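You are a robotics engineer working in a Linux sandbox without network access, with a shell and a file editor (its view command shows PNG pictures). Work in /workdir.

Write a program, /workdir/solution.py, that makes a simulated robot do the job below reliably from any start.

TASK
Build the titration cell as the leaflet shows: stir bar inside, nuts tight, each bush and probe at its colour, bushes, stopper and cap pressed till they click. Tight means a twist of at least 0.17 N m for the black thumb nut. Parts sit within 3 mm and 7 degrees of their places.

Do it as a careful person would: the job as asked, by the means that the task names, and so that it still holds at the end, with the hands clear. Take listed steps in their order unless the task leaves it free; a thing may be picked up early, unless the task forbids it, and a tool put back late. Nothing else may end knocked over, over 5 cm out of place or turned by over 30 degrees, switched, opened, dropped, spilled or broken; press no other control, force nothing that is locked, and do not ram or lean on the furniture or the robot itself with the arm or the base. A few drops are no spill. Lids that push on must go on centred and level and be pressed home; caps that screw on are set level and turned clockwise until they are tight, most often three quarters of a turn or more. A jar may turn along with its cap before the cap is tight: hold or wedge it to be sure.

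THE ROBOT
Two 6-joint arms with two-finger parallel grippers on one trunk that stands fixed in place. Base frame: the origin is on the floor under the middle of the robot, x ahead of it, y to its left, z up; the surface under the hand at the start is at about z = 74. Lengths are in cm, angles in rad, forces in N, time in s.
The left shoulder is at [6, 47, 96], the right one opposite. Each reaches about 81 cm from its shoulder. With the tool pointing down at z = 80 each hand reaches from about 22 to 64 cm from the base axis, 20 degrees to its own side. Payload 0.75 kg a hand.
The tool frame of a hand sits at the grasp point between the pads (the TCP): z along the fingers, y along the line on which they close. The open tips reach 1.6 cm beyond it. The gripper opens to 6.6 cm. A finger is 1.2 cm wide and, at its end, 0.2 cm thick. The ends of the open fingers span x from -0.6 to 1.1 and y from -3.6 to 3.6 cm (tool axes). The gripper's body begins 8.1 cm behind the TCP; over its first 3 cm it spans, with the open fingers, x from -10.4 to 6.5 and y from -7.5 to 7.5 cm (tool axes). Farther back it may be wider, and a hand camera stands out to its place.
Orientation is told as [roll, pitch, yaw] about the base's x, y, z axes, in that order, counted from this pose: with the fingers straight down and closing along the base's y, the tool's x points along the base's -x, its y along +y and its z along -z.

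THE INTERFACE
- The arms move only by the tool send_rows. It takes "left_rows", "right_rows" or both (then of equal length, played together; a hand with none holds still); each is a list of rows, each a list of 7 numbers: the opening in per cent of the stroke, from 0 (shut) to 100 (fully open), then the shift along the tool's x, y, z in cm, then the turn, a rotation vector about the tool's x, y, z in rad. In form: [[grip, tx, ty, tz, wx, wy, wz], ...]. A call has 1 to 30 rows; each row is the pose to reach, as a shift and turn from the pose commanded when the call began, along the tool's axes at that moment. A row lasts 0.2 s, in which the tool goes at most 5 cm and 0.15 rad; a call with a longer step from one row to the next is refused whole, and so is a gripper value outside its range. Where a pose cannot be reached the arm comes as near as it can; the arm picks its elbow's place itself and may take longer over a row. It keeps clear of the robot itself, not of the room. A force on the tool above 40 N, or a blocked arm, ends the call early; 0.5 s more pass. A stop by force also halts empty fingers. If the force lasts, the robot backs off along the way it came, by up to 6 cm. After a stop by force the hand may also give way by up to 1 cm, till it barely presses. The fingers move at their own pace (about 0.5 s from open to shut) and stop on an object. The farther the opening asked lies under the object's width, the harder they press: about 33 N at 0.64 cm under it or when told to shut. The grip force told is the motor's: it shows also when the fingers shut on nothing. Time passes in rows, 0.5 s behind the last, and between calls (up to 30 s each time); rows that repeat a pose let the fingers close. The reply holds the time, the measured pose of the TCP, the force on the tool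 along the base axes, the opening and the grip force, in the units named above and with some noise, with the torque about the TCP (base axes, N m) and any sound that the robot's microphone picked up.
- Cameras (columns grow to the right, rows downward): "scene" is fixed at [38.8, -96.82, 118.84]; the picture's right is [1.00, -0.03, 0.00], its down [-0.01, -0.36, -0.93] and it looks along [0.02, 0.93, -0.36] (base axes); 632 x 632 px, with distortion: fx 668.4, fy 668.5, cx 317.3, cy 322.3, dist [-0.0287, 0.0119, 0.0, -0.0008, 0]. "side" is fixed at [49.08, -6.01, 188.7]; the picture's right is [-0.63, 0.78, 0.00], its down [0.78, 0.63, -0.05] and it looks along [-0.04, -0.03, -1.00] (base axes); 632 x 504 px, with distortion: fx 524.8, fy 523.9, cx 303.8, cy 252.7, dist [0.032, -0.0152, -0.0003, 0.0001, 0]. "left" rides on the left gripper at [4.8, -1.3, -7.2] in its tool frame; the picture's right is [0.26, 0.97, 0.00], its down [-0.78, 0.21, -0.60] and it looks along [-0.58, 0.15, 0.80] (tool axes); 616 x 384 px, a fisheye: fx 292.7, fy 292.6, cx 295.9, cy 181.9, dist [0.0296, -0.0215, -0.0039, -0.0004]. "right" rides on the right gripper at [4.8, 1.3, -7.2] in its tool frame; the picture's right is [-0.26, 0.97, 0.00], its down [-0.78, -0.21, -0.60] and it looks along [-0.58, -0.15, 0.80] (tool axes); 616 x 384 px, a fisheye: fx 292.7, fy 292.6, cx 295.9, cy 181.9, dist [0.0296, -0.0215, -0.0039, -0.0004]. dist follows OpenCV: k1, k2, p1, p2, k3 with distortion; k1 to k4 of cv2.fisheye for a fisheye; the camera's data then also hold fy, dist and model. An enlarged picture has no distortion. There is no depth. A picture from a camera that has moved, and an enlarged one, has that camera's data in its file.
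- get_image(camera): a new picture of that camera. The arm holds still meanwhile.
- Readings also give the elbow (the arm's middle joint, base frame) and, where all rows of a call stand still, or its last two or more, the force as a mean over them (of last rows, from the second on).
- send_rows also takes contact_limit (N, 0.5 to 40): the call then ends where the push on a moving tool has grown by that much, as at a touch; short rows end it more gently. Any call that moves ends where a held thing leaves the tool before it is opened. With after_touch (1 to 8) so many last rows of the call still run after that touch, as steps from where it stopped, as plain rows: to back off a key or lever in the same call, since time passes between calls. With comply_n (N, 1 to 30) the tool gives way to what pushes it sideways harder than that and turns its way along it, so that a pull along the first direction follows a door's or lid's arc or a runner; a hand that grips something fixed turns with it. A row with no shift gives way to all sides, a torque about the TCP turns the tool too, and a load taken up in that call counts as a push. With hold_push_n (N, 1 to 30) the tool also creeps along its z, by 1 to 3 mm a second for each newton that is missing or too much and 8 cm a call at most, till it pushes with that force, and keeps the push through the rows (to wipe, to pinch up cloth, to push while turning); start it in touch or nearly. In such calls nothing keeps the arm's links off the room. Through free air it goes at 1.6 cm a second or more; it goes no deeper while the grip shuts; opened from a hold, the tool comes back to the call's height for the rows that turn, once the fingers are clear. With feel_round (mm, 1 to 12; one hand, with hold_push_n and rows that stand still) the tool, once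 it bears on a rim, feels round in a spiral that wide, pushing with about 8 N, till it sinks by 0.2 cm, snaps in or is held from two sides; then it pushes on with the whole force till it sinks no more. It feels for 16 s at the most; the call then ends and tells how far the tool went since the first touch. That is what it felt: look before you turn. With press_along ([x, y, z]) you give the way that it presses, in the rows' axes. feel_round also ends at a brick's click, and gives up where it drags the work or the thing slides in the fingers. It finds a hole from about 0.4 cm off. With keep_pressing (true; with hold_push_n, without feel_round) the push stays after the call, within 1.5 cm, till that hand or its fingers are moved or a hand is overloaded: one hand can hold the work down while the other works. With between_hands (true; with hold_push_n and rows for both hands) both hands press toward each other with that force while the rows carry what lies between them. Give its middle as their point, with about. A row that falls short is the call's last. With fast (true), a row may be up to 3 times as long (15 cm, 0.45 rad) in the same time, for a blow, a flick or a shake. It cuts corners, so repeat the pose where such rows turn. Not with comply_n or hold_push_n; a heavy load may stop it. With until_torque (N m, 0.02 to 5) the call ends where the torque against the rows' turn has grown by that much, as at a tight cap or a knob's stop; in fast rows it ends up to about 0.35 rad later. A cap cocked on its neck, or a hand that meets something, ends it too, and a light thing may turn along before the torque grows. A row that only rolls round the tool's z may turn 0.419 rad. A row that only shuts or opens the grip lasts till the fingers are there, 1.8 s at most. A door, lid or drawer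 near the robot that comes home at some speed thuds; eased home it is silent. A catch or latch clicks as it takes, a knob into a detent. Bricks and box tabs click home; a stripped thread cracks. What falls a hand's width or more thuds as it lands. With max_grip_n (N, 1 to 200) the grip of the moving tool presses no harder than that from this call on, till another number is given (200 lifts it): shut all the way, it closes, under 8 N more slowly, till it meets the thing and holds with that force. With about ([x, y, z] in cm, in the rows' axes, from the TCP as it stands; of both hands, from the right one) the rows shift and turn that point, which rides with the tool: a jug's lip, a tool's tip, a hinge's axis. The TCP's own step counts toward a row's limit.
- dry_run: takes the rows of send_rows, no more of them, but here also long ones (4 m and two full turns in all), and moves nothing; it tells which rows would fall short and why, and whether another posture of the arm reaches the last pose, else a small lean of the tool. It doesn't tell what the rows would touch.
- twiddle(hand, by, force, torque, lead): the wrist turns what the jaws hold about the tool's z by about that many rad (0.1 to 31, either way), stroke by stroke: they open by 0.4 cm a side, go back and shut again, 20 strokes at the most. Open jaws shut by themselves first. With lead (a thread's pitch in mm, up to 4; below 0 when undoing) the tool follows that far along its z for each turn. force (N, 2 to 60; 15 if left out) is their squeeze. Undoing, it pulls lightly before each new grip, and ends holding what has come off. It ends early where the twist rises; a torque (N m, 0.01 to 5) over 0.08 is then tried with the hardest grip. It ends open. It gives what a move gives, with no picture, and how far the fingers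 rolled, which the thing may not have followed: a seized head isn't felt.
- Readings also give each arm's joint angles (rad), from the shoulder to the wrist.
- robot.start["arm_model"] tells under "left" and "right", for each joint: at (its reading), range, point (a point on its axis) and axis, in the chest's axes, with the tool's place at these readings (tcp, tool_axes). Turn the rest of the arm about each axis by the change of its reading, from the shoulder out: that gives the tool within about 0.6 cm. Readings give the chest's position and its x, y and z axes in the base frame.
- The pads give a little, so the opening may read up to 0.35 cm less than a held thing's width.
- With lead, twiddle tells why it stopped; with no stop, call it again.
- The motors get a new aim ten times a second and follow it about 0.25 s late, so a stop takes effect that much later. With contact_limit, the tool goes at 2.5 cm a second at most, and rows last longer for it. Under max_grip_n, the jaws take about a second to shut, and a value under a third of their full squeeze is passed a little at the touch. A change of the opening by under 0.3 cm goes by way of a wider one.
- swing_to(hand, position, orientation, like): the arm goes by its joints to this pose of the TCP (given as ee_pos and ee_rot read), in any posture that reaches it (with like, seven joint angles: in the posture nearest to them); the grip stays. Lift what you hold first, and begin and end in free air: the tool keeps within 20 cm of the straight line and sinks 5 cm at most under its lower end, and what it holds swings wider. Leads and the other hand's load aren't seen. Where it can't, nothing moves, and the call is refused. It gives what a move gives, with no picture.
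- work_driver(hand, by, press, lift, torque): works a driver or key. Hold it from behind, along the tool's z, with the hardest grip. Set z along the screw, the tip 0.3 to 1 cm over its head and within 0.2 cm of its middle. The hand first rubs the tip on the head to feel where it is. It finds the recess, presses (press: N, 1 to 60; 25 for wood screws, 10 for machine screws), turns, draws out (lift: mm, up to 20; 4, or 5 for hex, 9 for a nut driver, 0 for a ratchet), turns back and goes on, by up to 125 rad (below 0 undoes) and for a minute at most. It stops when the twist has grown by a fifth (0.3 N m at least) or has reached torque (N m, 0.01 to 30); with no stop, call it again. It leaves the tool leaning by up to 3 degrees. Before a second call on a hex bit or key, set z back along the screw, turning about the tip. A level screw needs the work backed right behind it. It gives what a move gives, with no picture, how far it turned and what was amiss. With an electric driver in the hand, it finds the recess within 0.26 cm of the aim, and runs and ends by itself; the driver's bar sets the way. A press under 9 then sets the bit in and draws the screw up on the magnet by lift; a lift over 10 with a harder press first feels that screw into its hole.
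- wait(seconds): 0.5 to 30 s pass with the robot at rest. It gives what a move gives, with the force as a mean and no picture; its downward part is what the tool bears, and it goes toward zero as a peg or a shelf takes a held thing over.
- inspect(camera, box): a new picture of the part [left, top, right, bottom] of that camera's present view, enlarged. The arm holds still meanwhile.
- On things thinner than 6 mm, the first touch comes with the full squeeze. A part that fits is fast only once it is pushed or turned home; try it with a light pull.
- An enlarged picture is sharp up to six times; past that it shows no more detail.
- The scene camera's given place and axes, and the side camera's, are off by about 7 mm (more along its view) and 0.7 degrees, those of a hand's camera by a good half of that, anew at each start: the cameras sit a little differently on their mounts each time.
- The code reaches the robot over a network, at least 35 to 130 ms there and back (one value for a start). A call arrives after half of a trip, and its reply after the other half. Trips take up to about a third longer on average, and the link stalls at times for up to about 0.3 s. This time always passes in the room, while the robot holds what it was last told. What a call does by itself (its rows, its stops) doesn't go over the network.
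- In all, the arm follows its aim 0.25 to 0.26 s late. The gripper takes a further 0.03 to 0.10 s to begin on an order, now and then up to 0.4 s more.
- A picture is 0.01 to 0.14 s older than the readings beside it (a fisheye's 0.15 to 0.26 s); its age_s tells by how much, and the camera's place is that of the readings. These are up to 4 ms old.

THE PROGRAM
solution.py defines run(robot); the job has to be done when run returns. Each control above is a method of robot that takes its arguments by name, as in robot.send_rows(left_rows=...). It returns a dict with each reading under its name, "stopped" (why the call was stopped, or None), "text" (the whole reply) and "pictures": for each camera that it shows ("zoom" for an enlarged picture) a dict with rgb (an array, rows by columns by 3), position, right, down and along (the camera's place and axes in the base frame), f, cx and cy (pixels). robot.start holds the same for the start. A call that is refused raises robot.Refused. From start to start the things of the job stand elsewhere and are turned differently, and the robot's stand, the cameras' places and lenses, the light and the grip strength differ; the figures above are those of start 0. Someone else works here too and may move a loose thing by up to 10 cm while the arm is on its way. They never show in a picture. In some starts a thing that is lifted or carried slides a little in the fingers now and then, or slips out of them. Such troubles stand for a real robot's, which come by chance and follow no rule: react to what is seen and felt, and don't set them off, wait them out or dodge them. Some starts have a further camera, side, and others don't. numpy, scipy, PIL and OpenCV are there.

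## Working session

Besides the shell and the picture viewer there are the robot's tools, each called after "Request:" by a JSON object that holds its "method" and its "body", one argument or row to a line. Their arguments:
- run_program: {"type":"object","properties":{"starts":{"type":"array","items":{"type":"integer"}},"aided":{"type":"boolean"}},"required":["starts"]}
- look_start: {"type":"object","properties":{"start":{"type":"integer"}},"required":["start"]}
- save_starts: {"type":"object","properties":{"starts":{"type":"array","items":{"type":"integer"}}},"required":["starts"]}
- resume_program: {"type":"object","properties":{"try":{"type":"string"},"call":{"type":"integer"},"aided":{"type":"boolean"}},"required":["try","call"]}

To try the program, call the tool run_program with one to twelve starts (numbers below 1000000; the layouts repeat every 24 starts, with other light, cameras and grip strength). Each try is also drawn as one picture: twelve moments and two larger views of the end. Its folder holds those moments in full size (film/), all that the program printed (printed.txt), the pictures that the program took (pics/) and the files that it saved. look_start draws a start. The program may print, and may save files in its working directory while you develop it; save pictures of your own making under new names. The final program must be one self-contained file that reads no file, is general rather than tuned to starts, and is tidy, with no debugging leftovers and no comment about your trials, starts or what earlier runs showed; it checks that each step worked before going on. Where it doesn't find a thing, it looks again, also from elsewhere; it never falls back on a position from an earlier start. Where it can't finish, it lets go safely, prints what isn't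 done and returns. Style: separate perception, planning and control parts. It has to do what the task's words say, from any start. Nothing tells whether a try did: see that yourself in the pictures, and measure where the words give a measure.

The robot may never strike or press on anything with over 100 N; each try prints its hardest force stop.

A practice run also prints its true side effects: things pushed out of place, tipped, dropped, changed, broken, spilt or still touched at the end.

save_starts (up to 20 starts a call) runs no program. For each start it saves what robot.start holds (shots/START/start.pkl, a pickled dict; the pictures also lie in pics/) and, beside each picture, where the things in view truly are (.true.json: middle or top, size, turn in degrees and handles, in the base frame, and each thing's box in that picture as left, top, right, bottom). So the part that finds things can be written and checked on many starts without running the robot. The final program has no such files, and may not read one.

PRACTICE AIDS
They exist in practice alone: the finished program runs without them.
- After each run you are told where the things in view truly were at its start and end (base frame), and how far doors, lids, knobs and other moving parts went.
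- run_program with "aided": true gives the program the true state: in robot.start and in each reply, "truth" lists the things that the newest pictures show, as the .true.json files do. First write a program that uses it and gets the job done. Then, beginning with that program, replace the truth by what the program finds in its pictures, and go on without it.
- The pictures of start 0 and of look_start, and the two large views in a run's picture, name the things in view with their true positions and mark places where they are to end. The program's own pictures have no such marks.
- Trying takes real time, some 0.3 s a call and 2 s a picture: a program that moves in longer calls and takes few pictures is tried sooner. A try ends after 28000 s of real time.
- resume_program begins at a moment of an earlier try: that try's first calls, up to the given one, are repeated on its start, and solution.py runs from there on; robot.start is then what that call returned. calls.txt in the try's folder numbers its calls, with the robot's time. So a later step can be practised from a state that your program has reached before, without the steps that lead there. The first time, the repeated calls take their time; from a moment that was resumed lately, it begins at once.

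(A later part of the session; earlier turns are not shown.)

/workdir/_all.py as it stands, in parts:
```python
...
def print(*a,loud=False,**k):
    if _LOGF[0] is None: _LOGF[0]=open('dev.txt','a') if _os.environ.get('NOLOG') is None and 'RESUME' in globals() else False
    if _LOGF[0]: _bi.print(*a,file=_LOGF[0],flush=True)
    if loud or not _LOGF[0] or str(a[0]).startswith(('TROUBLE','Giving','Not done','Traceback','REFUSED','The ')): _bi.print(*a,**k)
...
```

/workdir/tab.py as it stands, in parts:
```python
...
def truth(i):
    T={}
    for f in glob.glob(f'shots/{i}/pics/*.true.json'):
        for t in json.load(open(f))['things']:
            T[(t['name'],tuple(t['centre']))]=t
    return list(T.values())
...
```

```bash
cd /workdir; cat src/h_job*
```

```text
# ======================================================================================
# The job
# ======================================================================================

ATTEMPTS = 10
MOVES = 12                  # how many carries and looks one attempt at a part may take
STANDOFF = 2.5              # how far the fingers rise off a part that they have fitted
SEARCH_RADIUS = 0.12        # how far round its aim a part is tried that keeps missing its seat
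# Forces in N, downward and outward. A firm press through a probe can pop its bush; light ones
# click it in again.
TOUCH = (0.5, 0)
LIGHT_PRESSES = [TOUCH, (3, 0), (0.5, -2), (3, 0), (0.5, 2), (3, 0)]
FIRM_PRESSES = [TOUCH, (3, 0), (6, 0), *LIGHT_PRESSES, (10, 0), *LIGHT_PRESSES]
FURTHER_ROUNDS = [LIGHT_PRESSES, FIRM_PRESSES] * 2 + [LIGHT_PRESSES] * 4
LIGHT_GRIP, FIRM_GRIP = 6.0, 28.0       # N; the fingers slip on a nut before its thread strips
TIGHT, AMPLY_TIGHT = 0.21, 0.28         # N m, with room for the error of the reading
FIRM_STROKES = 9
NEARLY_DOWN = 0.04
TURNING_PLAY = 1.0


class Job:
    """Builds the cell, part by part."""

    def __init__(self, robot):
        self.link = Link(robot)
        self.arms = self.link.arms
        self.world = World()
        self.sight = Sight(self.link, self.arms, self.world)
        self.planner = Planner(self.arms, self.world)
        self.latches_due = 0    # the count of latches once the part at hand is fast
        self.undone = {part.name: "is not in place" for part in self.world.parts}

    def run(self):
        try:
            self.persist(self.explore)
            self.assemble()
        except Trouble as trouble:
            print(f"Giving up: {trouble}")
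        self.withdraw()
        for name, fault in self.undone.items():
            print(f"Not done: the {name} {fault}")

    def assemble(self):
        for step in self.world.steps:
            parts = self.planner.in_order(step)
            for part in parts:
                self.install(part)
            if parts[0].kind is NUT:
                self.clamp(*parts)

    def install(self, part):
        self.latches_due = self.link.latches + part.kind.clicks
        self.persist(self.fit, part)
        if part.kind is NUT:
            self.undone[part.name] = "is not tight"
        elif self.link.latches < self.latches_due:
            self.undone[part.name] = "was not heard to click"
        else:
            del self.undone[part.name]
        debug("snap", self, part.name)

    def persist(self, action, *arguments):
        """Does an action, and takes it up again from where things stand after each trouble."""
        patience = ATTEMPTS
        while True:
            try:
                return action(*arguments)
            except Trouble as trouble:
                debug("say", "TROUBLE", trouble)
                self.take_stock()
                patience -= ATTEMPTS / 2 if isinstance(trouble, Loss) else 1
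                if patience <= 0:
                    raise

    def take_stock(self):
        """Lets things come to rest, and notes what the hands have lost."""
        self.link("wait", seconds=1.5)
        for arm in self.arms:
            if arm.load and not arm.holds(arm.load):
                arm.load.lose(arm.tool(PAD))
                arm.load = None
            elif not arm.load and arm.opening == 0.0:
                arm.open_to(arm.width + RELEASE_PLAY)

    def withdraw(self):
        """Puts back what a hand still holds, and takes both hands clear."""
        for arm in self.arms:
            try:
                if arm.load:
                    self.set_down(arm, arm.load.leg.start.pose, arm.load.leg.start.rise)
                if self.world.cell.pose:
                    self.stand_by(arm)
            except Trouble as trouble:
                print(f"The {arm.side} hand is not clear: {trouble}")

    # Getting about

    def cross(self, arm, goal):
        """Takes an arm, over all that stands in its way, to a posture; False if it finds no way."""
        for rise, over in self.planner.swings(arm, goal):
            if np.abs(rise - arm.q).max() > 0.01:
                arm.track(arm.linkage.straight_way(arm.q, rise))
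            if arm.swing(over):
                arm.track(arm.linkage.straight_way(arm.q, goal))
                return True
        return False

    def travel(self, arm, goal):
        """Takes an arm to a posture in free air; if need be, the other one makes way."""
        if not (self.cross(arm, goal)
                or self.cross(arm.other, self.planner.aside(arm.other)) and self.cross(arm, goal)):
            raise Trouble(f"the {arm.side} arm finds no way")

    def is_watching(self, arm):
        return np.linalg.norm(arm.tool.p - arm.linkage.tool(self.planner.watching(arm)).p) < 2.0

    def stand_by(self, arm):
        if not self.is_watching(arm):
            self.travel(arm, self.planner.watching(arm))

    def reach(self, arm, tool):
        """Takes an arm to a tool pose, once the other one looks on."""
        self.stand_by(arm.other)
        twist = np.abs(arm.tool.twist_to(tool))
        if arm.is_adrift or max(twist[:2]) > 1.5 or max(twist[3:]) > 0.2:
            self.travel(arm, arm.linkage.solve(tool.p, tool.R))
        elif twist[2] > 1.0:
            arm.glide(arm.tool.raised(tool.p[2] - arm.tool.p[2]))

    # Looking

    def look_from(self, arm, postures):
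        views = []
        for posture in postures:
            self.travel(arm, posture)
            if arm.opening < STROKE:
                arm.open_to(STROKE)
            views.append(self.sight.take(arm))
        return views

    def explore(self):
        """Finds the cell, calibrates both arms on it, and finds the parts."""
        self.find_cell()
        views = []
        for arm in self.arms:
            self.stand_by(arm.other)
            own = self.look_from(arm, self.planner.tour(arm))
            self.sight.calibration.learn(arm, own)
            if self.sight.calibration.count(arm) < 3:
                raise Trouble(f"the {arm.side} hand's camera does not show the cell")
            views += own
        debug("explored", self, views)
        self.sight.survey([placed(view) for view in views])
        debug("snap", self, "survey")
        for part in self.world.parts:
            if part.pose is None:
                self.find(part)

    def find_cell(self):
        if self.sight.find_cell(self.sight.take_scene(), 0.012):
            return
        for arm in self.arms:
            if self.sight.find_cell(self.look_from(arm, [self.planner.overview(arm)])[0], 0.05):
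                return
        raise Loss("the cell is nowhere to be seen")

    def find(self, part):
        """Looks for a part near where it last was, and then all over the table."""
        for place in self.planner.haunts(part):
            arm = min(self.arms, key=lambda arm: flat_distance(arm.linkage.shoulder, place))
            self.stand_by(arm.other)
            views = self.look_from(arm, self.planner.round_trip(arm, place))
            self.sight.retrieve(part, views, place)
            debug("found", self, part, views)
            if part.pose:
                return
        raise Loss(f"the {part.name} is nowhere to be seen")

    def gauge(self, arm, part):
        if not self.is_watching(arm.other):
            self.cross(arm.other, self.planner.watching(arm.other))
        if not self.sight.gauge(arm, part):
            if arm.load is not part:
                part.lose(part.middle)
            raise Trouble(f"the {part.name} does not show at its seat")

    # Carrying

    def fit(self, part):
        """Brings a part to its own place, by way of other places if it has to."""
        for _ in range(MOVES):
            if any(arm.load for arm in self.arms):
                self.deliver(part.leg)
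            elif part.pose is None:
                self.find(part)
            elif not part.is_started:
                self.pick(part)
            elif part.kind is BAR or self.secure(part.leg):
                part.fitted = True
                return
        raise Trouble(f"the {part.name} gets no nearer to its place")

    def pick(self, part):
        leg = self.approach(part)
        if np.linalg.norm(leg.start.pose.twist_to(part.pose)[3:]) > 0.15:
            leg = self.approach(part)
        part.tried.append(leg.pick)
        self.grasp(leg.arm, part, leg.hold)
        part.tried.pop()
        leg.arm.glide(leg.arm.tool.raised(leg.start.rise))

    def approach(self, part):
        """Plans a part's way, takes a hand over it and looks at it closely; gives the first leg."""
        legs = self.planner.route(part)
        if not legs:
            part.doubt()
            raise Trouble(f"there is no way to bring the {part.name} to its place")
        leg = part.leg = legs[0]
        debug("say", "leg", part.name, [(l.arm.side, round(np.degrees(np.pi - l.pick.tilt)), round(l.cost, 1)) for l in legs])
        self.reach(leg.arm, leg.pick.raised(HOVER))
        leg.arm.open_to(leg.opening)
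        if not self.sight.spot(leg.arm, part):
            part.tried.append(leg.pick)
            part.doubt()
            raise Trouble(f"the {part.name} is not where it was")
        return leg

    def grasp(self, arm, part, hold):
        """Comes down on a part from over it, and takes it in a given hold."""
        tool = part.pose @ hold.inverse()
        arm.glide(tool.raised(max(arm.tool.p[2] - tool.p[2] - 1.0, 1.0)), tool)
        arm.settle(tool, PAD, spread((0.13, 0.13, 0.15), 0.03))
        arm.shut()
        debug("grip", arm.width, hold.twist_to(arm.tool.inverse() @ part.pose))
        if not arm.holds(part):
            part.doubt()
            raise Trouble(f"the fingers missed the {part.name}")
        hold = arm.tool.inverse() @ part.pose
        arm.load, arm.hold = part, hold.shifted(-hold(part.kind.mark) * [0, 1, 0])

    def release(self, arm, rise):
        """Lets go of the load without pulling at it, and rises."""
        part = arm.load
        arm.press(arm.q, *TOUCH)
        part.pose, arm.load = arm.tool @ arm.hold, None
        arm.open_to(part.kind.width + RELEASE_PLAY)
        arm.glide(arm.tool.raised(rise))

    def set_down(self, arm, pose, rise, sink=0.2):
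        part, tool = arm.load, pose @ arm.hold.inverse()
        self.reach(arm, tool.raised(rise))
        arm.glide(tool.raised(-sink), pace=1.0)
        self.release(arm, rise)
        part.pose = pose

    def deliver(self, leg):
        """Takes the load to the end of a leg, and lets go of it there."""
        arm, part = leg.arm, leg.arm.load
        if not leg.end.is_last:
            self.set_down(arm, leg.goal, leg.end.rise)
        elif part.kind is BAR:
            self.set_down(arm, leg.goal, leg.end.rise, sink=0.0)
            part.lose(part.home.p)
        else:
            self.reach(arm, (leg.goal @ arm.hold.inverse()).raised(leg.end.rise))
            self.gauge(arm, part)
            self.enter(arm)
            self.push_home(arm, FIRM_PRESSES)

    # Fitting

    def secure(self, leg):
        """Checks a part in its seat, and presses it anew till it is seen and heard to be home."""
        arm, part = leg.arm, leg.end.part
        self.reach(arm, (part.pose @ leg.hold.inverse()).raised(STANDOFF))
        for presses in [*FURTHER_ROUNDS, None]:
            self.gauge(arm, part)
            debug("say", "  at", part.home_for(part.pose).twist_to(part.pose)[:5], part.is_down, self.link.latches - self.latches_due)
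            if part.is_down and (self.link.latches >= self.latches_due or not presses):
                part.pose = part.pose if part.host is self.world.cell else part.home_for(part.pose)
                return True
            if not part.is_started:
                return False
            if presses:
                presses = presses if part.is_down else FIRM_PRESSES
                arm.open_to(part.kind.width + RELEASE_PLAY)
                self.grasp(arm, part, leg.hold)
                self.push_home(arm, presses)
        raise Trouble(f"the {part.name} does not go home")

    def enter(self, arm):
        """Starts the load into its seat; the shoulder alone takes it over the last of the way."""
        part, kind = arm.load, arm.load.kind
        if part.misses > 1:
            arm.hold = arm.hold @ Pose(rot_z(2.4 * part.misses) @ [SEARCH_RADIUS, 0, 0])
        tip = arm.hold.p
        mouth = arm.line_to(arm.over_seat(kind.entry), 9.0)[-1]
        lift = np.eye(6)[1] / arm.linkage.jacobian(mouth, arm.linkage.tool(mouth)(tip))[2, 1]
        poise = arm.bias @ arm.linkage.tool(mouth + 0.4 * lift)
        arm.glide(poise)
        arm.settle(poise, tip, spread((0.06, 0.06, 0.25), (0.02, 0.02, 0.008 if kind is LID else 0.1)), 6)
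        down = arm.q - lift * (arm.height - kind.entry + 0.2)
        arm.track([(arm.q + down) / 2, down])
        debug("enter", self, arm)
        for depth in (0.8, 1.4):
            arm.glide(arm.over_seat(kind.entry - depth), pace=0.3)
            debug("enter", self, arm)
            if arm.height < kind.entry - 0.35:
                return
        part.misses += 1
        raise Trouble(f"the {part.name} does not go into its seat")

    def push_home(self, arm, presses):
        """Takes the load down its seat in stages, presses it till it is home, and lets go."""
        part, kind = arm.load, arm.load.kind
        for height in np.arange(kind.thread + 0.1, arm.height - 0.3, 1.6)[::-1]:
            arm.glide(arm.over_seat(height), pace=0.5)
            debug("enter", self, arm)
            if arm.height > height + 1.0:
                arm.glide(arm.over_seat(arm.height), pace=0.5)
                self.gauge(arm, part)
                if not part.is_started:
                    raise Trouble(f"the {part.name} has missed its seat")
                break
        else:
            seated = arm.line_to(arm.over_seat(kind.thread), 9.0)[-1]
            for force, outward in presses:
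                arm.press(seated, force, outward)
                debug("enter", self, arm)
                if self.link.latches >= self.latches_due and (
                        kind.clicks or arm.height < kind.thread + 0.1 or force > 5):
                    break
        self.release(arm, STANDOFF)
        part.pose = part.home_for(part.pose).raised(np.clip(part.height_of(part.pose), 0.0, kind.entry - 0.2))

    # Screwing

    def clamp(self, first, second):
        """Tightens both nuts; the second is run down beforehand, so that the lid stays level."""
        self.persist(self.run_down, second, NEARLY_DOWN)
        for nut in (first, second):
            self.persist(self.tighten, nut)
            del self.undone[nut.name]
            debug("snap", self, nut.name)

    def tighten(self, nut):
        """Runs a nut down its thread, wrenches it tight and checks that it is down."""
        arm, tools = self.run_down(nut, -NEARLY_DOWN)
        twist = self.wrench(arm, nut, tools[:len(tools) // 2 + 4][-8:])
        arm.glide(arm.tool.raised(STANDOFF))
        self.gauge(arm, nut)
        if twist < TIGHT or nut.height_of(nut.pose) > NUT.thread / 2:
            raise Trouble(f"the {nut.name} is not tight")
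        nut.pose = nut.home

    def run_down(self, nut, end):
        """Turns a nut down to a height on its thread, with a light grip that slips once it is snug.

        Gives the arm that did it, and its tool poses of a stroke.
        """
        if not nut.fitted:
            self.fit(nut)
        arm, tools = self.planner.stroke(nut)
        self.reach(arm, tools[0].raised(STANDOFF + NUT.thread))
        arm.open_to(NUT.width + TURNING_PLAY)
        self.gauge(arm, nut)
        if not nut.is_down:
            nut.fitted = False
            raise Trouble(f"the {nut.name} is not on its thread")
        height, nut.pose = max(nut.height_of(nut.pose), 0.0), nut.home
        debug("say", "  height", round(height, 2))
        arm.glide(tools[0].raised(height + 0.8))
        arm.settle(tools[0].raised(height), PAD, spread(0.15, 0.03))
        heights = np.arange(height, end, -THREAD_PITCH * STROKE_STEP / (2 * np.pi))
        for k in range(0, len(heights), len(tools) - 1):
            stroke = [tool.raised(max(heights[k], 0.0)) for tool in tools[:len(heights) - k + 1]]
            arm.settle(stroke[0], PAD, spread(0.3, 0.05))
            self.take_nut(arm, nut, LIGHT_GRIP)
            arm.glide(*stroke[1:])
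            arm.open_to(NUT.width + TURNING_PLAY)
            arm.glide(*stroke[-2::-1])
        return arm, tools

    def wrench(self, arm, nut, tools):
        """Turns a snug nut on in small steps; gives the twist that at least three of them have met.

        What the joints' friction shows as twist is first read in the same steps with open fingers.
        """
        def twist_at(tool):
            arm.glide(tool)
            return arm.torque[2]

        (lead, start, *steps), twists = tools, [0.0] * 3
        arm.glide(lead, start)
        friction = np.maximum([twist_at(tool) for tool in steps], 0.0)
        debug("say", "  friction", arm.side, friction)
        for _ in range(FIRM_STROKES):
            arm.glide(lead, start)
            self.take_nut(arm, nut, FIRM_GRIP)
            for tool, idle in zip(steps, friction):
                debug("twist", self, arm, nut, idle, tool is steps[0])
                twists = heapq.nlargest(3, [*twists, twist_at(tool) - idle])
                if min(twists) > AMPLY_TIGHT:
                    break
            debug("twist", self, arm, nut, idle, False)
            arm.open_to(NUT.width + TURNING_PLAY)
            if min(twists) > AMPLY_TIGHT:
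                break
        return min(twists)

    def take_nut(self, arm, nut, grip):
        arm.shut(grip)
        if not arm.holds(nut):
            raise Trouble(f"the fingers missed the {nut.name}")


def run(robot):
    Job(robot).run()
```

```bash
cd /workdir; cat src/f_planning*; cat t56.py t41.py t35.py; cat hook.py
```

```text
# ======================================================================================
# Planning: where to look from, how to hold a part and which way to carry it
# ======================================================================================

# Heights over the table at which the hand may travel, each with the gap that it must keep there.
TRAVEL_LEVELS = [*((level, 2.5) for level in (4, 7, 10, 13, 15.5, 18, 20.5, 24)), (28, 1.0)]
HOVER = 3.5                 # how far over a part on the table the hand waits
PICK_PLAY, NARROW_PLAY, RELEASE_PLAY = 1.8, 1.1, 0.8    # how much wider than a part the fingers open
LEG_COST = 2.7
STROKE_STEP = 0.12         # rad between the tool poses that turn a nut
SPINS = rot_z(np.arange(24) * np.pi / 12)


def gap_between(moving, fixed, most):
    return min(most, *(a.gap_to(b, most) for a in moving for b in fixed))


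def clearance(moving, fixed, most):
    """The least gap between two lists of bodies, or of the first above the table."""
    return min(gap_between(moving, fixed, most), *(body.bottom - TABLE for body in moving))


def excess(value, limit):
    return np.maximum(value - limit, 0.0)


def pinch(lean, heading, at, floor):
    """The tool pose with the pads over a point and the fingertips just at a floor."""
    R = leaning(lean, heading)
    lowest = (at_height(FINGER_TIP, FINGERTIP[2]) @ R[2]).min()
    return Pose([*(at - R @ PAD)[:2], floor - lowest], R)


@lru_cache(maxsize=None)
def grasps(kind):
    """Tool poses in a part's frame; spinning them about its axis gives all the ways to hold it."""
    leans, (low, high) = np.radians([0, 10, 20, 28, 35, 42, 48, 54, 62, 70]), kind.band
    floors = [] if kind is BAR else np.arange(low, max(high - 1.2, low + 0.1), 0.7)
    found = [pinch(lean, 0.0, ORIGIN, floor) for lean in leans for floor in floors]
    if "lying" in kind.rests:
        rest = kind.rests["lying"]
        found += [rest.inverse() @ pinch(lean, heading, rest(kind.mark), 0.15)
                  for lean in leans[:7] for heading in (0.0, np.pi)]
    if "overturned" in kind.rests:
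        floor = kind.length - high + 0.3
        found += [kind.rests["overturned"].inverse() @ pinch(lean, 0.0, ORIGIN, floor)
                  for lean in leans[2:8]]
    return found


def strain(q):
    """How ill postures suit fine work: near a limit, stretched, or with the wrist in line."""
    bend = q[..., 2] - ELBOW_STRAIGHT
    cost = ((excess(0.9, bend) / 0.25) ** 2 + 3.0 * excess(0.35, np.abs(q[..., 4]))
            + 0.2 * q[..., 3] ** 2 + 0.1 * q[..., 5] ** 2)
    feasible = (bend > 0.3) & ((q > JOINT_LOW + 0.12) & (q < JOINT_HIGH - 0.12)).all(-1)
    return np.where(feasible, cost, np.inf)


class Place:
    """A pose of a part, with the cost of each way to hold it there: by arm, grasp and spin.

    The part comes or goes straight up by rise. Costs grow as ways are checked for room.
    """

    def __init__(self, planner, part, pose, rise, is_last=False, extra=0.0):
        self.planner, self.part, self.pose, self.rise = planner, part, pose, rise
        self.is_last, self.plays = is_last, {}
        ways = grasps(part.kind)
        self.R = pose.R @ SPINS @ np.array([way.R for way in ways])[:, None]
        self.p = pose(np.einsum("sij,gj->gsi", SPINS, [way.p for way in ways]))
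        self.cost = np.full((len(planner.arms), *self.p.shape[:2]), np.inf)
        level = (np.abs(self.R[..., 2, 1]) < 0.1) & (self.R[..., 2, 2] < -0.25)
        p, R = self.p[level], self.R[level]
        hand = planner.hand_cost(p, R) + extra
        for cost, arm in zip(self.cost, planner.arms):
            low = arm.linkage.solve(p, R)
            high = arm.linkage.solve(p + UP * rise, R, low)
            flips = np.where(low[:, 4] * high[:, 4] > 0, (low[:, 3] - high[:, 3]) ** 2, np.inf)
            cost[level] = hand + flips + (strain(low) + strain(high)) / 2

    def tool(self, way):
        return Pose(self.p[way[1:]], self.R[way[1:]])

    def crowding(self, way, play):
        """What the things nearby cost a way, with the fingers wider than the part by a play."""
        arm, part = self.planner.arms[way[0]], self.part
        fixed, gaps = self.planner.obstacles(arm, part, idle=True), []
        for height in (0.0, *np.linspace(0.35, self.rise, 7)):
            tool = self.tool(way).raised(height)
            fingers, *rest = arm.linkage.bodies(arm.linkage.solve(tool.p, tool.R),
                                                part.kind.width + play, arm.side)
            near, far = clearance([fingers], fixed, 0.5), clearance(rest, [*fixed, part.at(self.pose)], 2.5)
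            if near < 0.05 or far < 0.6:
                return np.inf
            gaps.append((near, far))
        near, far = np.min(gaps[1:], 0)
        return (4.0 if self.is_last else 10.0) * (0.5 - near) + 0.6 * (2.5 - far) - 0.2

    def check(self, way):
        """Chooses the fingers' play for a way and adds its crowding; True if done before."""
        if way in self.plays:
            return True
        play = RELEASE_PLAY if self.is_last else PICK_PLAY
        cost = self.crowding(way, play)
        if cost > 1.0 and not self.is_last:
            cost, play = min((cost, play), (self.crowding(way, NARROW_PLAY) + 1.0, NARROW_PLAY))
        self.cost[way] += cost
        self.plays[way] = play
        return False


class Leg:
    """The cheapest way to carry a part from one place to another in one hold."""

    def __init__(self, start, end):
        self.start, self.end = start, end
        sides = start.part.kind.sides or len(SPINS)
        a, b = (place.cost.reshape(*place.cost.shape[:2], sides, -1) for place in (start, end))
        total = a.min(2) + b.min(2)
        arm, grasp, turn = map(int, np.unravel_index(total.argmin(), total.shape))
        self.ways = [(arm, grasp, int(side[arm, grasp, :, turn].argmin()) * total.shape[2] + turn)
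                     for side in (a, b)]
        self.cost, self.arm = total[arm, grasp, turn] + LEG_COST, start.planner.arms[arm]

    def check(self):
        return self.start.check(self.ways[0]) and self.end.check(self.ways[1])

    @property
    def pick(self):
        return self.start.tool(self.ways[0])

    @property
    def opening(self):
        return self.start.part.kind.width + self.start.plays[self.ways[0]]

    @property
    def hold(self):
        """The part's pose in the tool's frame."""
        return self.pick.inverse() @ self.start.pose

    @property
    def goal(self):
        """The part's pose at the end."""
        return self.end.tool(self.ways[1]) @ self.hold


def ranked(routes):
    """The legs of the open ones among some routes, each a list of places, the cheapest first."""
    heap = [(0.0, k) for k in range(len(routes))]
    while heap:
        known, k = heapq.heappop(heap)
        legs = [Leg(a, b) for a, b in zip(routes[k], routes[k][1:])]
        cost = sum(leg.cost for leg in legs)
        if cost < np.inf:
            if cost <= known + 1e-9 and all(leg.check() for leg in legs):
                yield legs
            else:
                heapq.heappush(heap, (cost, k))


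def cheapest(routes):
    return next(ranked(routes), [])


class Planner:
    """Chooses postures and ways for the arms from what is known of the world."""

    def __init__(self, arms, world):
        self.arms, self.world = arms, world

    def viewing(self, arm, target, distance, slant, lean, swerve=0.0):
        """Joint angles from which the camera sees a target, slanting from straight down."""
        heading = bearing(target - arm.linkage.shoulder) + swerve
        R = leaning(lean, heading)
        eye = target - distance * leaning(slant, heading)[:, 2]
        tool = arm.linkage.within_reach(Pose(eye - R @ arm.mount.p, R))
        return arm.linkage.solve(tool.p, tool.R)

    def watching(self, arm):
        """The posture in which an idle arm looks on."""
        return self.viewing(arm, self.world.cell.pose.p + UP * 12.0, 35.0, 1.15, 0.95)

    def aside(self, arm):
        """A posture on the arm's own side, out of the other one's way."""
        return self.viewing(arm, np.array([36.0, 0.8 * arm.linkage.shoulder[1], TABLE]), 38.0, 0.35, 0.1)

    def overview(self, arm):
        """A posture from which the middle of the table shows."""
        return self.viewing(arm, np.array([50.0, 0.0, TABLE]), 48.0, 0.7, 0.6)

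    def tour(self, arm):
        """Postures from which to see the cell from all round, and the arm's half of the table."""
        cell, side = self.world.cell.pose.p, np.sign(arm.linkage.shoulder[1])
        near = [(34, 0.8, 0.5, 0.0), (27, 0.55, 0.25, 0.55), (27, 0.95, 0.7, 0.55),
                (24, 0.95, 0.7, 0.0), (27, 0.95, 0.7, -0.55), (27, 0.55, 0.25, -0.55)]
        far = [(6, 27), (-12, 31), (-12, 12)]
        return ([self.viewing(arm, cell + UP * 6.0, distance, slant, lean, swerve * side)
                 for distance, slant, lean, swerve in near]
                + [self.viewing(arm, cell + [x, y * side, 0], 33.0, 0.35, 0.1) for x, y in far])

    def round_trip(self, arm, place):
        """Postures from which to see what lies around a place on the table."""
        return [self.viewing(arm, place, distance, slant, slant - 0.3, swerve)
                for distance, slant, swerve in ((30, 0.3, 0.0), (29, 0.6, 0.6), (29, 0.6, -0.6))]

    def haunts(self, part):
        """The places on the table round which to look for a part, the likeliest first."""
        places = list(self.world.cell.pose.p + at_height(
            [[-12, 22], [3, 22], [-15, -3], [-12, -27], [5, -27]], 0.0))
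        if part.last_seen is None:
            return places
        places.sort(key=lambda place: flat_distance(place, part.last_seen))
        return [np.array([*part.last_seen[:2], TABLE]), *places]

    def in_order(self, parts):
        """The parts of a step, with the seats farthest from the rack's arm first."""
        shoulder = self.arms[1].linkage.shoulder
        return sorted(parts, key=lambda part: -flat_distance(part.home.p, shoulder))

    def obstacles(self, arm, load=None, idle=False):
        """What an arm must keep clear of; with idle, the other arm is taken to be looking on."""
        other = arm.other
        bodies = other.linkage.bodies(self.watching(other), STROKE, other.side) if idle else other.bodies()
        return [body for body in (*self.world.bodies, *bodies, BENCH) if body is not load]

    def hand_cost(self, p, R):
        """What tool poses cost for their lean, for lying low and for nearing the leaflet."""
        corners = p[:, None] + np.einsum("nij,cj->nci", R, PALM.hull.corners)
        height = corners[..., 2] - TABLE
        limit = np.maximum(self.world.cell.pose.p[0] + 12.0, p[:, :1] + 1.0)
        behind = (corners[..., 0] - 0.3 * height - limit).max(1)
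        cost = (1.5 * (np.arccos(np.minimum(-R[:, 2, 2], 1.0)) - 0.5) ** 2 + 0.3 * excess(3.0, height.min(1))
                + excess(behind, 0.0))
        return np.where((height.min(1) > 0.6) & (behind < 3.0), cost, np.inf)

    def goals(self, part):
        """The places that count as a part's own: for the bar, any low over the vessel's floor."""
        if part.kind is not BAR:
            return [Place(self, part, part.home, part.kind.entry + 1.2, is_last=True)]
        goals = []
        for arm, ahead, slope, fall in itertools.product(self.arms, (0.8, 1.5, 2.2), (0.0, 0.35, 0.7),
                                                         np.arange(0.3, 4.5, 0.6)):
            heading = rot_z(bearing(part.home.p - arm.linkage.shoulder))
            pose = Pose(part.home.p, heading) @ Pose([ahead, 0, 0], rot_y(np.pi / 2 + slope)) @ Pose(-BAR.mark)
            pose = pose.raised(part.home.p[2] + fall - part.at(pose).bottom)
            goals.append(Place(self, part, pose, POST_TOP - VESSEL_FLOOR, is_last=True,
                               extra=fall + slope + 0.3 * ahead))
        return goals

    def relays(self, part, rests):
        """Free places on the table where a part may be set down and taken anew, by spot."""
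        kind, ground = part.kind, self.world.ground
        others = np.vstack([body.pose(body.shape.skin[::4]) for body in self.world.bodies
                            if body is not part]) * [1, 1, 0] + UP * (TABLE + 0.5)
        room, spots = (1.5 if kind is LID else 3.5), []
        for at in [part.pose.p[:2], *(ground.middle[:2] + grid(span(20, 5), span(45, 5)))]:
            near = others[np.linalg.norm(others[:, :2] - at, axis=1) < kind.shape.hull.radius * 2 + room]
            poses = [Pose([*at, TABLE], rot_z(yaw + part.pose.yaw)) @ kind.rests[rest] for rest in rests
                     for yaw in np.arange(12 if kind.sides == 1 or rest == "lying" else 1) * np.pi / 6]
            spots.append([Place(self, part, pose, HOVER) for pose in poses
                          if ground.distance(pose(kind.shape.hull.corners)).max() < 1.0
                          and kind.shape.hull.distance(pose.inverse()(near)).min(initial=room) >= room])
        return spots

    def route(self, part):
        """The legs by which a part gets to its own place."""
        kind = part.kind
        racked = "racked" in kind.rests and part.pose.tilt < 0.5
        start = Place(self, part, part.pose, kind.entry + 0.8 if racked else HOVER)
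        for tool in part.tried:
            start.cost[:, (start.R * tool.R).sum((-1, -2)) > 2.85] += 3.0
        goals = self.goals(part)
        routes = [[start, goal] for goal in goals]
        legs = cheapest(routes)
        if racked or legs and legs[0].cost < 2 * LEG_COST - 0.5:
            return legs
        goals = [legs[0].end for legs in itertools.islice(ranked([[goal] * 2 for goal in goals]), 12)]
        upright = kind.stands and part.pose.tilt < 2.0
        spots = self.relays(part, ["upright" if upright else "lying"])
        legs = cheapest(routes + [[start, relay, goal] for spot in spots for relay in spot for goal in goals])
        if legs:
            return legs
        spots = self.relays(part, [rest for rest in kind.rests if rest in ("upright", "lying")])
        return cheapest([[start, first, second, goal] for spot in spots for goal in goals[:1]
                         for first, second in itertools.permutations(spot, 2)])

    def arc(self, arm, nut, lean, limit):
        """The tool poses, clockwise, in which an arm can hold a nut with a lean, up to a cost."""
        at, tools = nut.home.p, []
        ahead = bearing(at - arm.linkage.shoulder)
        for sense in (1, -1):
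            tools.reverse()
            q = arm.linkage.solve(at, leaning(lean, ahead))
            for turn in np.arange(sense < 0, 14) * STROKE_STEP * sense:
                tool = pinch(lean, ahead + turn, at, at[2] + NUT.band[0])
                before, q = q, arm.linkage.solve(tool.p + UP * 0.6, tool.R, q)
                if (strain(q) + self.hand_cost(tool.p[None], tool.R[None])[0] > limit
                        or abs(q[4]) < 0.25 or turn and np.abs(q - before).max() > 0.3):
                    break
                tools.append(tool)
        return tools

    def stroke(self, nut):
        """The arm that can turn a nut farthest in one go, and its tool poses for that."""
        for limit in (1.3, 2.5, 4.0, 7.0):
            arcs = [(np.cos(lean), arm, self.arc(arm, nut, lean, limit))
                    for arm in self.arms for lean in np.radians(np.arange(5, 56, 5))]
            _, arm, tools = max(arcs, key=lambda arc: arc[0] * len(arc[2]))
            if len(tools) > 8:
                break
        return arm, tools

    def swings(self, arm, goal):
        """Pairs of postures over the arm's own and over a goal, with a clear swing between."""
        def moving(q):
            bodies = arm.linkage.bodies(q, max(arm.width, arm.opening), arm.side)
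            return bodies + ([arm.load.at(bodies[0].pose @ arm.hold)] if arm.load else [])

        def lifted(q, level):
            height = max(0.0, TABLE + level - min(body.bottom for body in moving(q)))
            tool = arm.linkage.within_reach(arm.linkage.tool(q).raised(height))
            return arm.linkage.solve(tool.p, tool.R, q) if height else q

        def passes_other(a, b, gap):
            return all(gap_between(moving(q), other, 1.0) > gap for q in arm.linkage.straight_way(a, b))

        fixed, other = self.obstacles(arm, arm.load), arm.other.bodies()
        least = gap_between(moving(arm.q), other, 0.6) - 0.1
        for level, gap in TRAVEL_LEVELS:
            a, b = lifted(arm.q, level), lifted(goal, level)
            way = np.linspace(a, b, int(np.abs(b - a) @ [25, 25, 15, 5, 5, 3]) + 3)
            if (all(clearance(moving(q), fixed, gap) >= gap for q in way)
                    and passes_other(arm.q, a, least) and passes_other(b, goal, 0.5)):
                yield a, b
from dev import *
job=load(f'runs/{sys.argv[1]}/explore.bin');views=[placed(v) for v in job.views]
job.sight.survey(views)
for b in [*job.world.parts,*job.world.fixtures]: print(b.name,None if b.pose is None else b.middle.round(1))
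for a in job.arms: print(a.side,job.sight.calibration.count(a),a.offsets.round(3),a.told_mount.twist_to(a.mount).round(3))
print(job.world.cell.pose.p)
sel=eval(sys.argv[2])
sheet([draw(views[k],job.world.bodies,job.world.bodies,1,flip=True) for k in sel],'v/a.png',2,labels=sel)
from dev import *
import time
for f in sys.argv[1:]:
    job=load(f);t=time.time()
    job.sight.survey([placed(v) for v in job.views])
    print(f,round(time.time()-t),[p.name for p in job.world.parts if p.pose is None],[b.name for b in job.world.fixtures],flush=True)
from dev import *
import time
job=load(sys.argv[1]);P={p.name:p for p in job.world.parts};part=P[sys.argv[2]];part.pose=None
print(part.last_seen);t=time.time()
job.sight.retrieve(part,job.views,np.array([*part.last_seen[:2],TABLE]));print(time.time()-t,part.pose and part.middle)
sheet([draw(v,[part] if part.pose else [],job.world.bodies,k=1.5,flip=True) for v in job.views],'v/a.png',2)
# ---- development hook ----
import pickle as _pk, io as _io, time as _time, traceback as _tb, base64 as _b64, zlib as _zl, os as _os
np.set_printoptions(precision=2,suppress=True,linewidth=200)
import builtins as _bi
_LOGF=[None]
def print(*a,loud=False,**k):
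    if _LOGF[0] is None: _LOGF[0]=open('dev.txt','a') if _os.environ.get('NOLOG') is None and 'RESUME' in globals() else False
    if _LOGF[0]: _bi.print(*a,file=_LOGF[0],flush=True)
    if loud or not _LOGF[0] or str(a[0]).startswith(('TROUBLE','Giving','Not done','Traceback','REFUSED','The ')): _bi.print(*a,**k)
class Proxy:
    def __init__(s,robot,n=0):
        s.robot,s.n,s.start,s.Refused,s.log,s.truth,s.job=robot,n,robot.start,robot.Refused,[],{},None
        s.keep(robot.start)
    def keep(s,r):
        t=r.get('truth') or []
        if isinstance(t,dict): t=t.get('things',t)
        if t: s.last_truth=t
    def __getattr__(s,name):
        f=getattr(s.robot,name)
        def call(**kw):
            t0=_time.time()
            try: r=f(**kw)
            except s.Refused as e:
                print('REFUSED',name,str(e)[:200]);s.log.append(dict(n=s.n,name=name,refused=str(e)));raise
            s.n+=1;s.keep(r)
            fr=_tb.extract_stack()[-6:-1]
            s.log.append(dict(n=s.n,name=name,kw=kw,r={k:v for k,v in r.items() if k!='pictures'},dt=_time.time()-t0,where=[x.name for x in fr],
                 before={a.side:(a.aim,a.reading,a.offsets,a.bias.p,a.bias.R) for a in s.job.arms} if s.job else None))
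            if r.get('stopped'): print('  STOP',s.n,name,str(r['stopped'])[:90])
            if r.get('heard'): print('  HEARD',s.n,r['heard'],name,[x.name for x in fr][-4:])
            if 'short' in r['text']: print('  TEXT',s.n,[l[:200] for l in r['text'].split('\n') if 'short' in l])
            return r
        return call
def _named():
    d={}
    for k,v in globals().items():
        if isinstance(v,(type,Kind,Shape)) and getattr(v,'__module__',None) in (Pose.__module__,): d[k]=v
        if k in('BUSHES','PROBES'): d.update({f'{k}.{c}':x for c,x in v.items()})
    d.update({k+'.shape':v.shape for k,v in list(d.items()) if isinstance(v,Kind)})
    d['BENCH']=BENCH
    d.update({f'F.{w/10}':finger_shape(round(w/10,1)) for w in range(0,68)})
    return d
def dumps(obj):
    ids={id(v):k for k,v in _named().items()}
    class P(_pk.Pickler):
        def persistent_id(s,o):
            if isinstance(o,Proxy): return 'ROBOT'
            if isinstance(o,dict) and 'pictures' in o and not KEEP_RGB[0]: return 'NONE'
            return ids.get(id(o))
    b=_io.BytesIO();P(b,4).dump(obj);return b.getvalue()
def loads(b,robot=None):
    d=_named();d['ROBOT']=robot;d['NONE']=None
    class U(_pk.Unpickler):
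        def persistent_load(s,k): return d[k]
    return U(_io.BytesIO(b)).load()
def _view_state(v):
    d={k:x for k,x in v.__dict__.items() if k not in('masks','blurs')};d['blurs']={}
    if not KEEP_RGB[0]: d['rgb']=None
    return d
KEEP_RGB=[True];View.__getstate__=_view_state
def save(name,obj,rgb=True):
    KEEP_RGB[0]=rgb;open(name,'wb').write(_zl.compress(dumps(obj),1));KEEP_RGB[0]=True
def load(name,robot=None): return loads(_zl.decompress(open(name,'rb').read()),robot)
def snap(job,tag=''):
    save(f'state_{job.robot.n:04d}.bin',job,rgb=False);print(f'[{job.robot.n}] t={_time.time()-T0:.0f} cpu={_time.process_time():.0f}',tag)
T0=_time.time()
def run(robot):
    if RESUME:
        px=Proxy(robot,RESUME[1]);job=load(globals().get('STATE') or f'/workdir/runs/{RESUME[0]}/state_{RESUME[1]:04d}.bin',px)
    else:
        px=Proxy(robot);job=Job(px)
    px.job=job
    job.robot=px
    if not hasattr(job,'link'): job.link=Link(px)
    job.link.robot=px;job.link.arms=job.arms
    for o in (job.sight,*job.arms): o.link=job.link
    try: main(job)
    except Exception: print(_tb.format_exc()[-1500:],loud=True)
    finally: _pk.dump(px.log,open('log.pkl','wb'));print('end',px.n,'t=%.0f'%(_time.time()-T0),_time.strftime('%H:%M:%S',_time.gmtime(T0)),loud=True)
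VERBOSE=set(); SHOTS=[0]
def debug(tag,*a):
    if tag in('spot','gauge','check'):
        name,share,views,bodies,covers=a;SHOTS[0]+=1;ims=[]
        print(f'  {tag}#{SHOTS[0]}',name,np.round(share,2))
        if PICS:
            for v in views:
                im=np.ascontiguousarray(v.rgb).copy()
                for b in bodies:
                    e=Edges(v,b,covers)
                    for p,w in zip(e.pixels,e.hits() if len(e) else []): cv2.circle(im,(int(round(p[0]*16)),int(round(p[1]*16))),12,(0,255,0) if w else (255,0,255),-1,cv2.LINE_AA,4)
                ims.append(np.pad(im[::-1,::-1],((0,616-im.shape[0]),(0,0),(0,0))))
            cv2.imwrite(f'dbg_{SHOTS[0]:03d}.jpg',np.hstack(ims)[:,:,::-1],[1,92])
    elif tag=='say': print(*a)
    elif tag=='gauging':
        if SAVE_GAUGE: save(f'gauge_{SHOTS[0]+1:03d}.bin',(a[0].link.robot.n,*a),rgb=False)
    elif tag=='snap': snap(*a)
    elif tag=='st': st(*a)
    elif tag=='twist':
        job,arm,nut,idle,first=a;t=[x for x in getattr(job.robot,'last_truth',[]) if 'nut' in x['name'] and abs(x['centre'][1]-nut.home.p[1])<2 and x['centre'][2]>80]
        if first: GLOBAL['tw']=[]
        else:
            GLOBAL['tw'].append('%d@%s'%(100*(arm.torque[2]-GLOBAL['idle']),int(t[0]['yaw']) if t else ''))
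            if _tb.extract_stack()[-2].line.endswith('False)'): print('  tw',' '.join(GLOBAL['tw']),t[0]['centre'][2] if t else '')
        GLOBAL['idle']=idle
    elif tag=='explored': a[0].views=a[1];save('explore.bin',a[0]);a[0].views=None
    elif tag=='found':
        print('  found',a[1].name,a[1].pose and (a[1].middle,round(a[1].pose.tilt,2)));a[0].views=a[2];save(f'find_{a[0].robot.n:04d}.bin',a[0]);a[0].views=None
    elif tag=='enter' and tag in VERBOSE: st(*a,'  enter')
    elif tag in VERBOSE: print('  ',tag,*[np.array2string(np.array(x)*(1e3 if tag=='settle' and k==2 else 1),precision=3 if k<2 else 0,suppress_small=True) for k,x in enumerate(a)])
PICS=True;SAVE_GAUGE=True
GLOBAL={}
def st(job,arm,tag=''): print(tag,'h %.2f'%arm.height,(arm.tool@arm.hold).twist_to(arm.load.home_for(arm.tool@arm.hold))[[0,1,3,4,5]]*[1,1,57,57,57],'F',np.array(job.robot.log[-1]['r'][arm.side+'_ft_force']),'T',arm.torque,'w',arm.width)
def upgrade(job):
    job.views=None;job.sight.calibration=None
    for a,b in zip(job.arms,job.arms[::-1]):
        a.other=b
        for k,v in dict(trim=np.zeros((2,6)),load=None,hold=None).items(): a.__dict__.setdefault(k,v)
    for p in job.world.parts: p.__dict__.setdefault('last_seen',None)
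    return {p.name:p for p in job.world.parts}
```

```bash
cd /workdir; cp -r src bak/src_c11a; cat dev.py tab.py; cat t15.py | head -50; ls runs/*/explore.bin | wc -l; ls runs/*/explore.bin | tr '\n' ' '; ls shots | tr '\n' ' '
```

```text
import glob,json,pickle,sys,os
from PIL import Image
ns={}
_src=''.join(open(f).read()+'\n\n' for f in sorted(glob.glob('/workdir/src/*.py')))
open(f'/workdir/_all{os.getpid()}.tmp','w').write(_src+open('/workdir/hook.py').read());os.replace(f'/workdir/_all{os.getpid()}.tmp','/workdir/_all.py')
from _all import *
import _all
np.set_printoptions(precision=2,suppress=True,linewidth=220)
def pic(f):
    p=json.load(open(f.replace('.png','.json')));p['rgb']=np.array(Image.open(f).convert('RGB'));return p
def lv(f): return View(pic(f))
def draw(view,bodies,covers=(),k=2,slack=0.02,flip=False):
    im=cv2.resize(view.rgb.astype(np.uint8),None,fx=k,fy=k,interpolation=cv2.INTER_CUBIC)
    for b in bodies:
        e=Edges(view,b,covers)
        if not len(e): continue
        for p,w in zip(e.pixels,e.hits()):
            c=(0,255,0) if w else (255,0,255)
            q=(p+0.5)*k-0.5
            cv2.circle(im,(int(round(q[0]*16)),int(round(q[1]*16))),14,c,-1,cv2.LINE_AA,4)
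    return im[::-1,::-1].copy() if flip else im
def sheet(ims,out,cols=2,scale=1.0,labels=None):
    W=max(i.shape[1] for i in ims);H=max(i.shape[0] for i in ims);rows=(len(ims)+cols-1)//cols
    M=np.zeros((H*rows,W*cols,3),np.uint8)
    for k,im in enumerate(ims):
        M[k//cols*H:k//cols*H+im.shape[0],k%cols*W:k%cols*W+im.shape[1]]=im
        if labels: cv2.putText(M,str(labels[k]),(k%cols*W+5,k//cols*H+int(18/scale)),0,0.55/scale,(255,255,0),max(1,int(1.5/scale)))
    if scale!=1: M=cv2.resize(M,None,fx=scale,fy=scale,interpolation=cv2.INTER_AREA)
    Image.fromarray(M).save(out)
import pickle,json,numpy as np,glob
short={'long stir bar':'bar','cell lid':'lid','blue electrode':'Pb','yellow temperature probe':'Py','red dosing tip':'Pr','green gas frit':'Pg','orange drying tube':'Po','black thumb nut':'nut','blue port bush':'Bb','yellow port bush':'By','red port bush':'Br','green port bush':'Bg','orange port bush':'Bo','orange drying tube cap':'cap','purple stopper':'stop'}
def truth(i):
    T={}
    for f in glob.glob(f'shots/{i}/pics/*.true.json'):
        for t in json.load(open(f))['things']:
            T[(t['name'],tuple(t['centre']))]=t
    return list(T.values())
if __name__=='__main__':
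  for i in range(24):
    s=pickle.load(open(f'shots/{i}/start.pkl','rb'))
    am=s['arm_model']
    L=np.array(am['left']['point'][1])+s['chest position'];R=np.array(am['right']['point'][1])+s['chest position']
    T=truth(i)
    print(i,'L',L,'R',R,'n',len(T),'z',T[0]['foot_top_z'][0], s['left_ee_pos'],s['right_ee_pos'], list(s['pictures']))
    print('   ',' '.join(f"{short.get(t['name'],t['name'])}({t['centre'][0]:.0f},{t['centre'][1]:.0f}|{np.hypot(*(np.array(t['centre'])-L)[:2]):.0f},{np.hypot(*(np.array(t['centre'])-R)[:2]):.0f})" for t in sorted(T,key=lambda t:short.get(t['name'],''))))
from dev import *
import tab,time
C={**pickle.load(open('cells0.pkl','rb')),**pickle.load(open('cells1.pkl','rb'))};C[15]=np.array([48,10,74.])
NAME={'long stir bar':'stir bar','cell lid':'lid','blue electrode':'blue probe','yellow temperature probe':'yellow probe','red dosing tip':'red probe','green gas frit':'green probe','orange drying tube':'orange probe','orange drying tube cap':'cap','purple stopper':'stopper'}
class R:
    Refused=Exception
def true_job(i):
    R.start=pickle.load(open(f'shots/{i}/start.pkl','rb'));j=Job(R);w=j.world
    w.cell.pose=Pose([round((C[i][0]-3)/5)*5+3,round(C[i][1]/5)*5,74]);P={p.name:p for p in w.parts};nuts=['left thumb nut','right thumb nut']
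    for t in tab.truth(i):
        n=nuts.pop(0) if 'nut' in t['name'] else NAME.get(t['name'],t['name'].replace('port ',''));p=P[n]
        pose=Pose(R=rot_z(np.radians(t['yaw'])+(np.pi/2 if n=='lid' else 0)))@list(p.kind.rests.values())[0]
        p.pose=pose.shifted((t['centre']-p.at(pose).middle)*[1,1,0]+UP*74)
    for p in w.parts:
        if p.pose is None: p.pose=Pose(w.cell.pose.p+[-18,-8*(1+w.parts.index(p)%3),0])@list(p.kind.rests.values())[0];print('unseen',p.name)
    w.fixtures=[rack_around([p.pose.p[:2] for p in w.parts if 'probe' in p.name]),Body('block',BLOCK,Pose(w.cell.pose.p+[-15,-17,0]))]
    w.ground=slab(outline(np.vstack([b.pose(b.shape.hull.corners) for b in w.bodies])[:,:2]),0,148)
    for a in j.arms: a.reading=j.planner.watching(a)
    return j
def show(l): return f"{l.arm.side[0].upper()}{np.degrees(np.pi-l.pick.tilt):.0f}"+'n'*(l.start.plays[l.ways[0]]<1.5)
if __name__=='__main__':
  for i in eval(sys.argv[1]):
    j=true_job(i);out=[];t0=time.time()
    for step in j.world.steps:
        for p in sorted(step,key=lambda p:-flat_distance(p.home.p,j.arms[1].linkage.shoulder)):
            t=time.time();legs=j.planner.route(p);n=''.join(x[0] for x in p.name.split())
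            out.append(n+':'+('NONE' if not legs else '+'.join(map(show,legs))+f'={sum(l.cost-LEG_COST for l in legs):.1f}')+(f'({time.time()-t:.0f}s)' if time.time()-t>2 else ''))
            p.pose=p.home if p.kind is not BAR else Pose(p.home.p)@BAR.rests['lying']
    print(i,j.world.cell.pose.p[:2],' '.join(out),round(time.time()-t0),flush=True)
66
runs/009_start0/explore.bin runs/009_start1/explore.bin runs/009_start15/explore.bin runs/009_start18/explore.bin runs/009_start2/explore.bin runs/009_start22/explore.bin runs/021_start24/explore.bin runs/021_start27/explore.bin runs/022_start0/explore.bin runs/022_start3/explore.bin runs/023_start0/explore.bin runs/023_start3/explore.bin runs/024_start1/explore.bin runs/024_start15/explore.bin runs/024_start6/explore.bin runs/024_start9/explore.bin runs/025_start1/explore.bin runs/025_start10/explore.bin runs/025_start11/explore.bin runs/025_start12/explore.bin runs/025_start15/explore.bin runs/025_start6/explore.bin runs/025_start7/explore.bin runs/025_start8/explore.bin runs/026_start1/explore.bin runs/026_start10/explore.bin runs/026_start12/explore.bin runs/026_start13/explore.bin runs/026_start14/explore.bin runs/026_start15/explore.bin runs/026_start6/explore.bin runs/026_start7/explore.bin runs/027_start1/explore.bin runs/027_start10/explore.bin runs/027_start12/explore.bin runs/027_start13/explore.bin runs/027_start14/explore.bin runs/027_start15/explore.bin runs/027_start6/explore.bin runs/027_start7/explore.bin runs/028_start13/explore.bin runs/028_start15/explore.bin runs/028_start6/explore.bin runs/028_start7/explore.bin runs/029_start1/explore.bin runs/029_start11/explore.bin runs/029_start12/explore.bin runs/029_start8/explore.bin runs/030_start0/explore.bin runs/030_start16/explore.bin runs/030_start17/explore.bin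 runs/030_start19/explore.bin runs/030_start2/explore.bin runs/030_start3/explore.bin runs/030_start4/explore.bin runs/030_start5/explore.bin runs/031_start1/explore.bin runs/031_start15/explore.bin runs/031_start16/explore.bin runs/031_start18/explore.bin runs/031_start20/explore.bin runs/031_start21/explore.bin runs/031_start22/explore.bin runs/031_start23/explore.bin runs/031_start4/explore.bin runs/031_start5/explore.bin 0 1 10 100 1001 11 12 13 14 15 16 17 18 19 2 20 21 22 23 24 25 3 4 48 5 5002 6 7 77 77777 8 9 
```

```bash
cd /workdir; export OMP_NUM_THREADS=1; time python3 t56.py 031_start18 '[0,6,7,8,9,15,16,17]'; python3 - <<'E'
import tab
for t in tab.truth(18): print(t['name'],t['centre'])
E
```

```text
stir bar [ 58.7 -29.6  74.5]
lid [52.3 19.5 75.5]
left thumb nut [29.   4.8 74.7]
right thumb nut [25.7 13.9 74.8]
blue bush [39.2 19.6 75.1]
orange bush [ 27.3 -46.9  75.1]
green bush [ 56.2 -31.3  75.1]
red bush [ 42.2 -23.5  75.1]
yellow bush [43.2  2.8 75.1]
stopper None
blue probe [ 50.  -38.1  79.8]
yellow probe [ 45.9 -34.   79.4]
green probe [ 27.4 -39.7  79.4]
red probe [ 44.4 -38.8  79.6]
orange probe [ 48.3 -42.8  81.3]
cap [28.6 -1.3 74.7]
rack [ 38.9 -37.2  77.4]
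block [ 27.5 -27.1  75.1]
left 16 [-0.02  0.   -0.    0.05  0.01 -0.05] [-0.03 -0.25 -0.23 -0.01  0.01 -0.  ]
right 16 [ 0.01 -0.    0.   -0.02  0.02  0.06] [ 0.43  0.16 -0.17  0.    0.   -0.  ]
[ 42.58 -10.06  74.  ]
long stir bar [29.5, -7.5, 74.5]
cell lid [52.7, 19.6, 75.5]
blue electrode [50.5, -37.9, 79.8]
yellow temperature probe [46.6, -33.9, 79.4]
red dosing tip [44.9, -38.7, 79.6]
green gas frit [52.1, -33.2, 79.4]
orange drying tube [48.8, -42.6, 81.3]
black thumb nut [26.0, 13.9, 74.7]
black thumb nut [29.4, 4.8, 74.7]
blue port bush [39.5, 19.6, 75.1]
yellow port bush [43.6, 2.9, 75.1]
red port bush [42.8, -23.4, 75.1]
green port bush [30.2, -38.6, 75.1]
orange port bush [29.1, -2.3, 75.1]
orange drying tube cap [28.0, -46.9, 74.6]
purple stopper [30.7, -34.0, 75.5]
real	0m5.071s
user	0m4.667s
sys	0m0.328s
```

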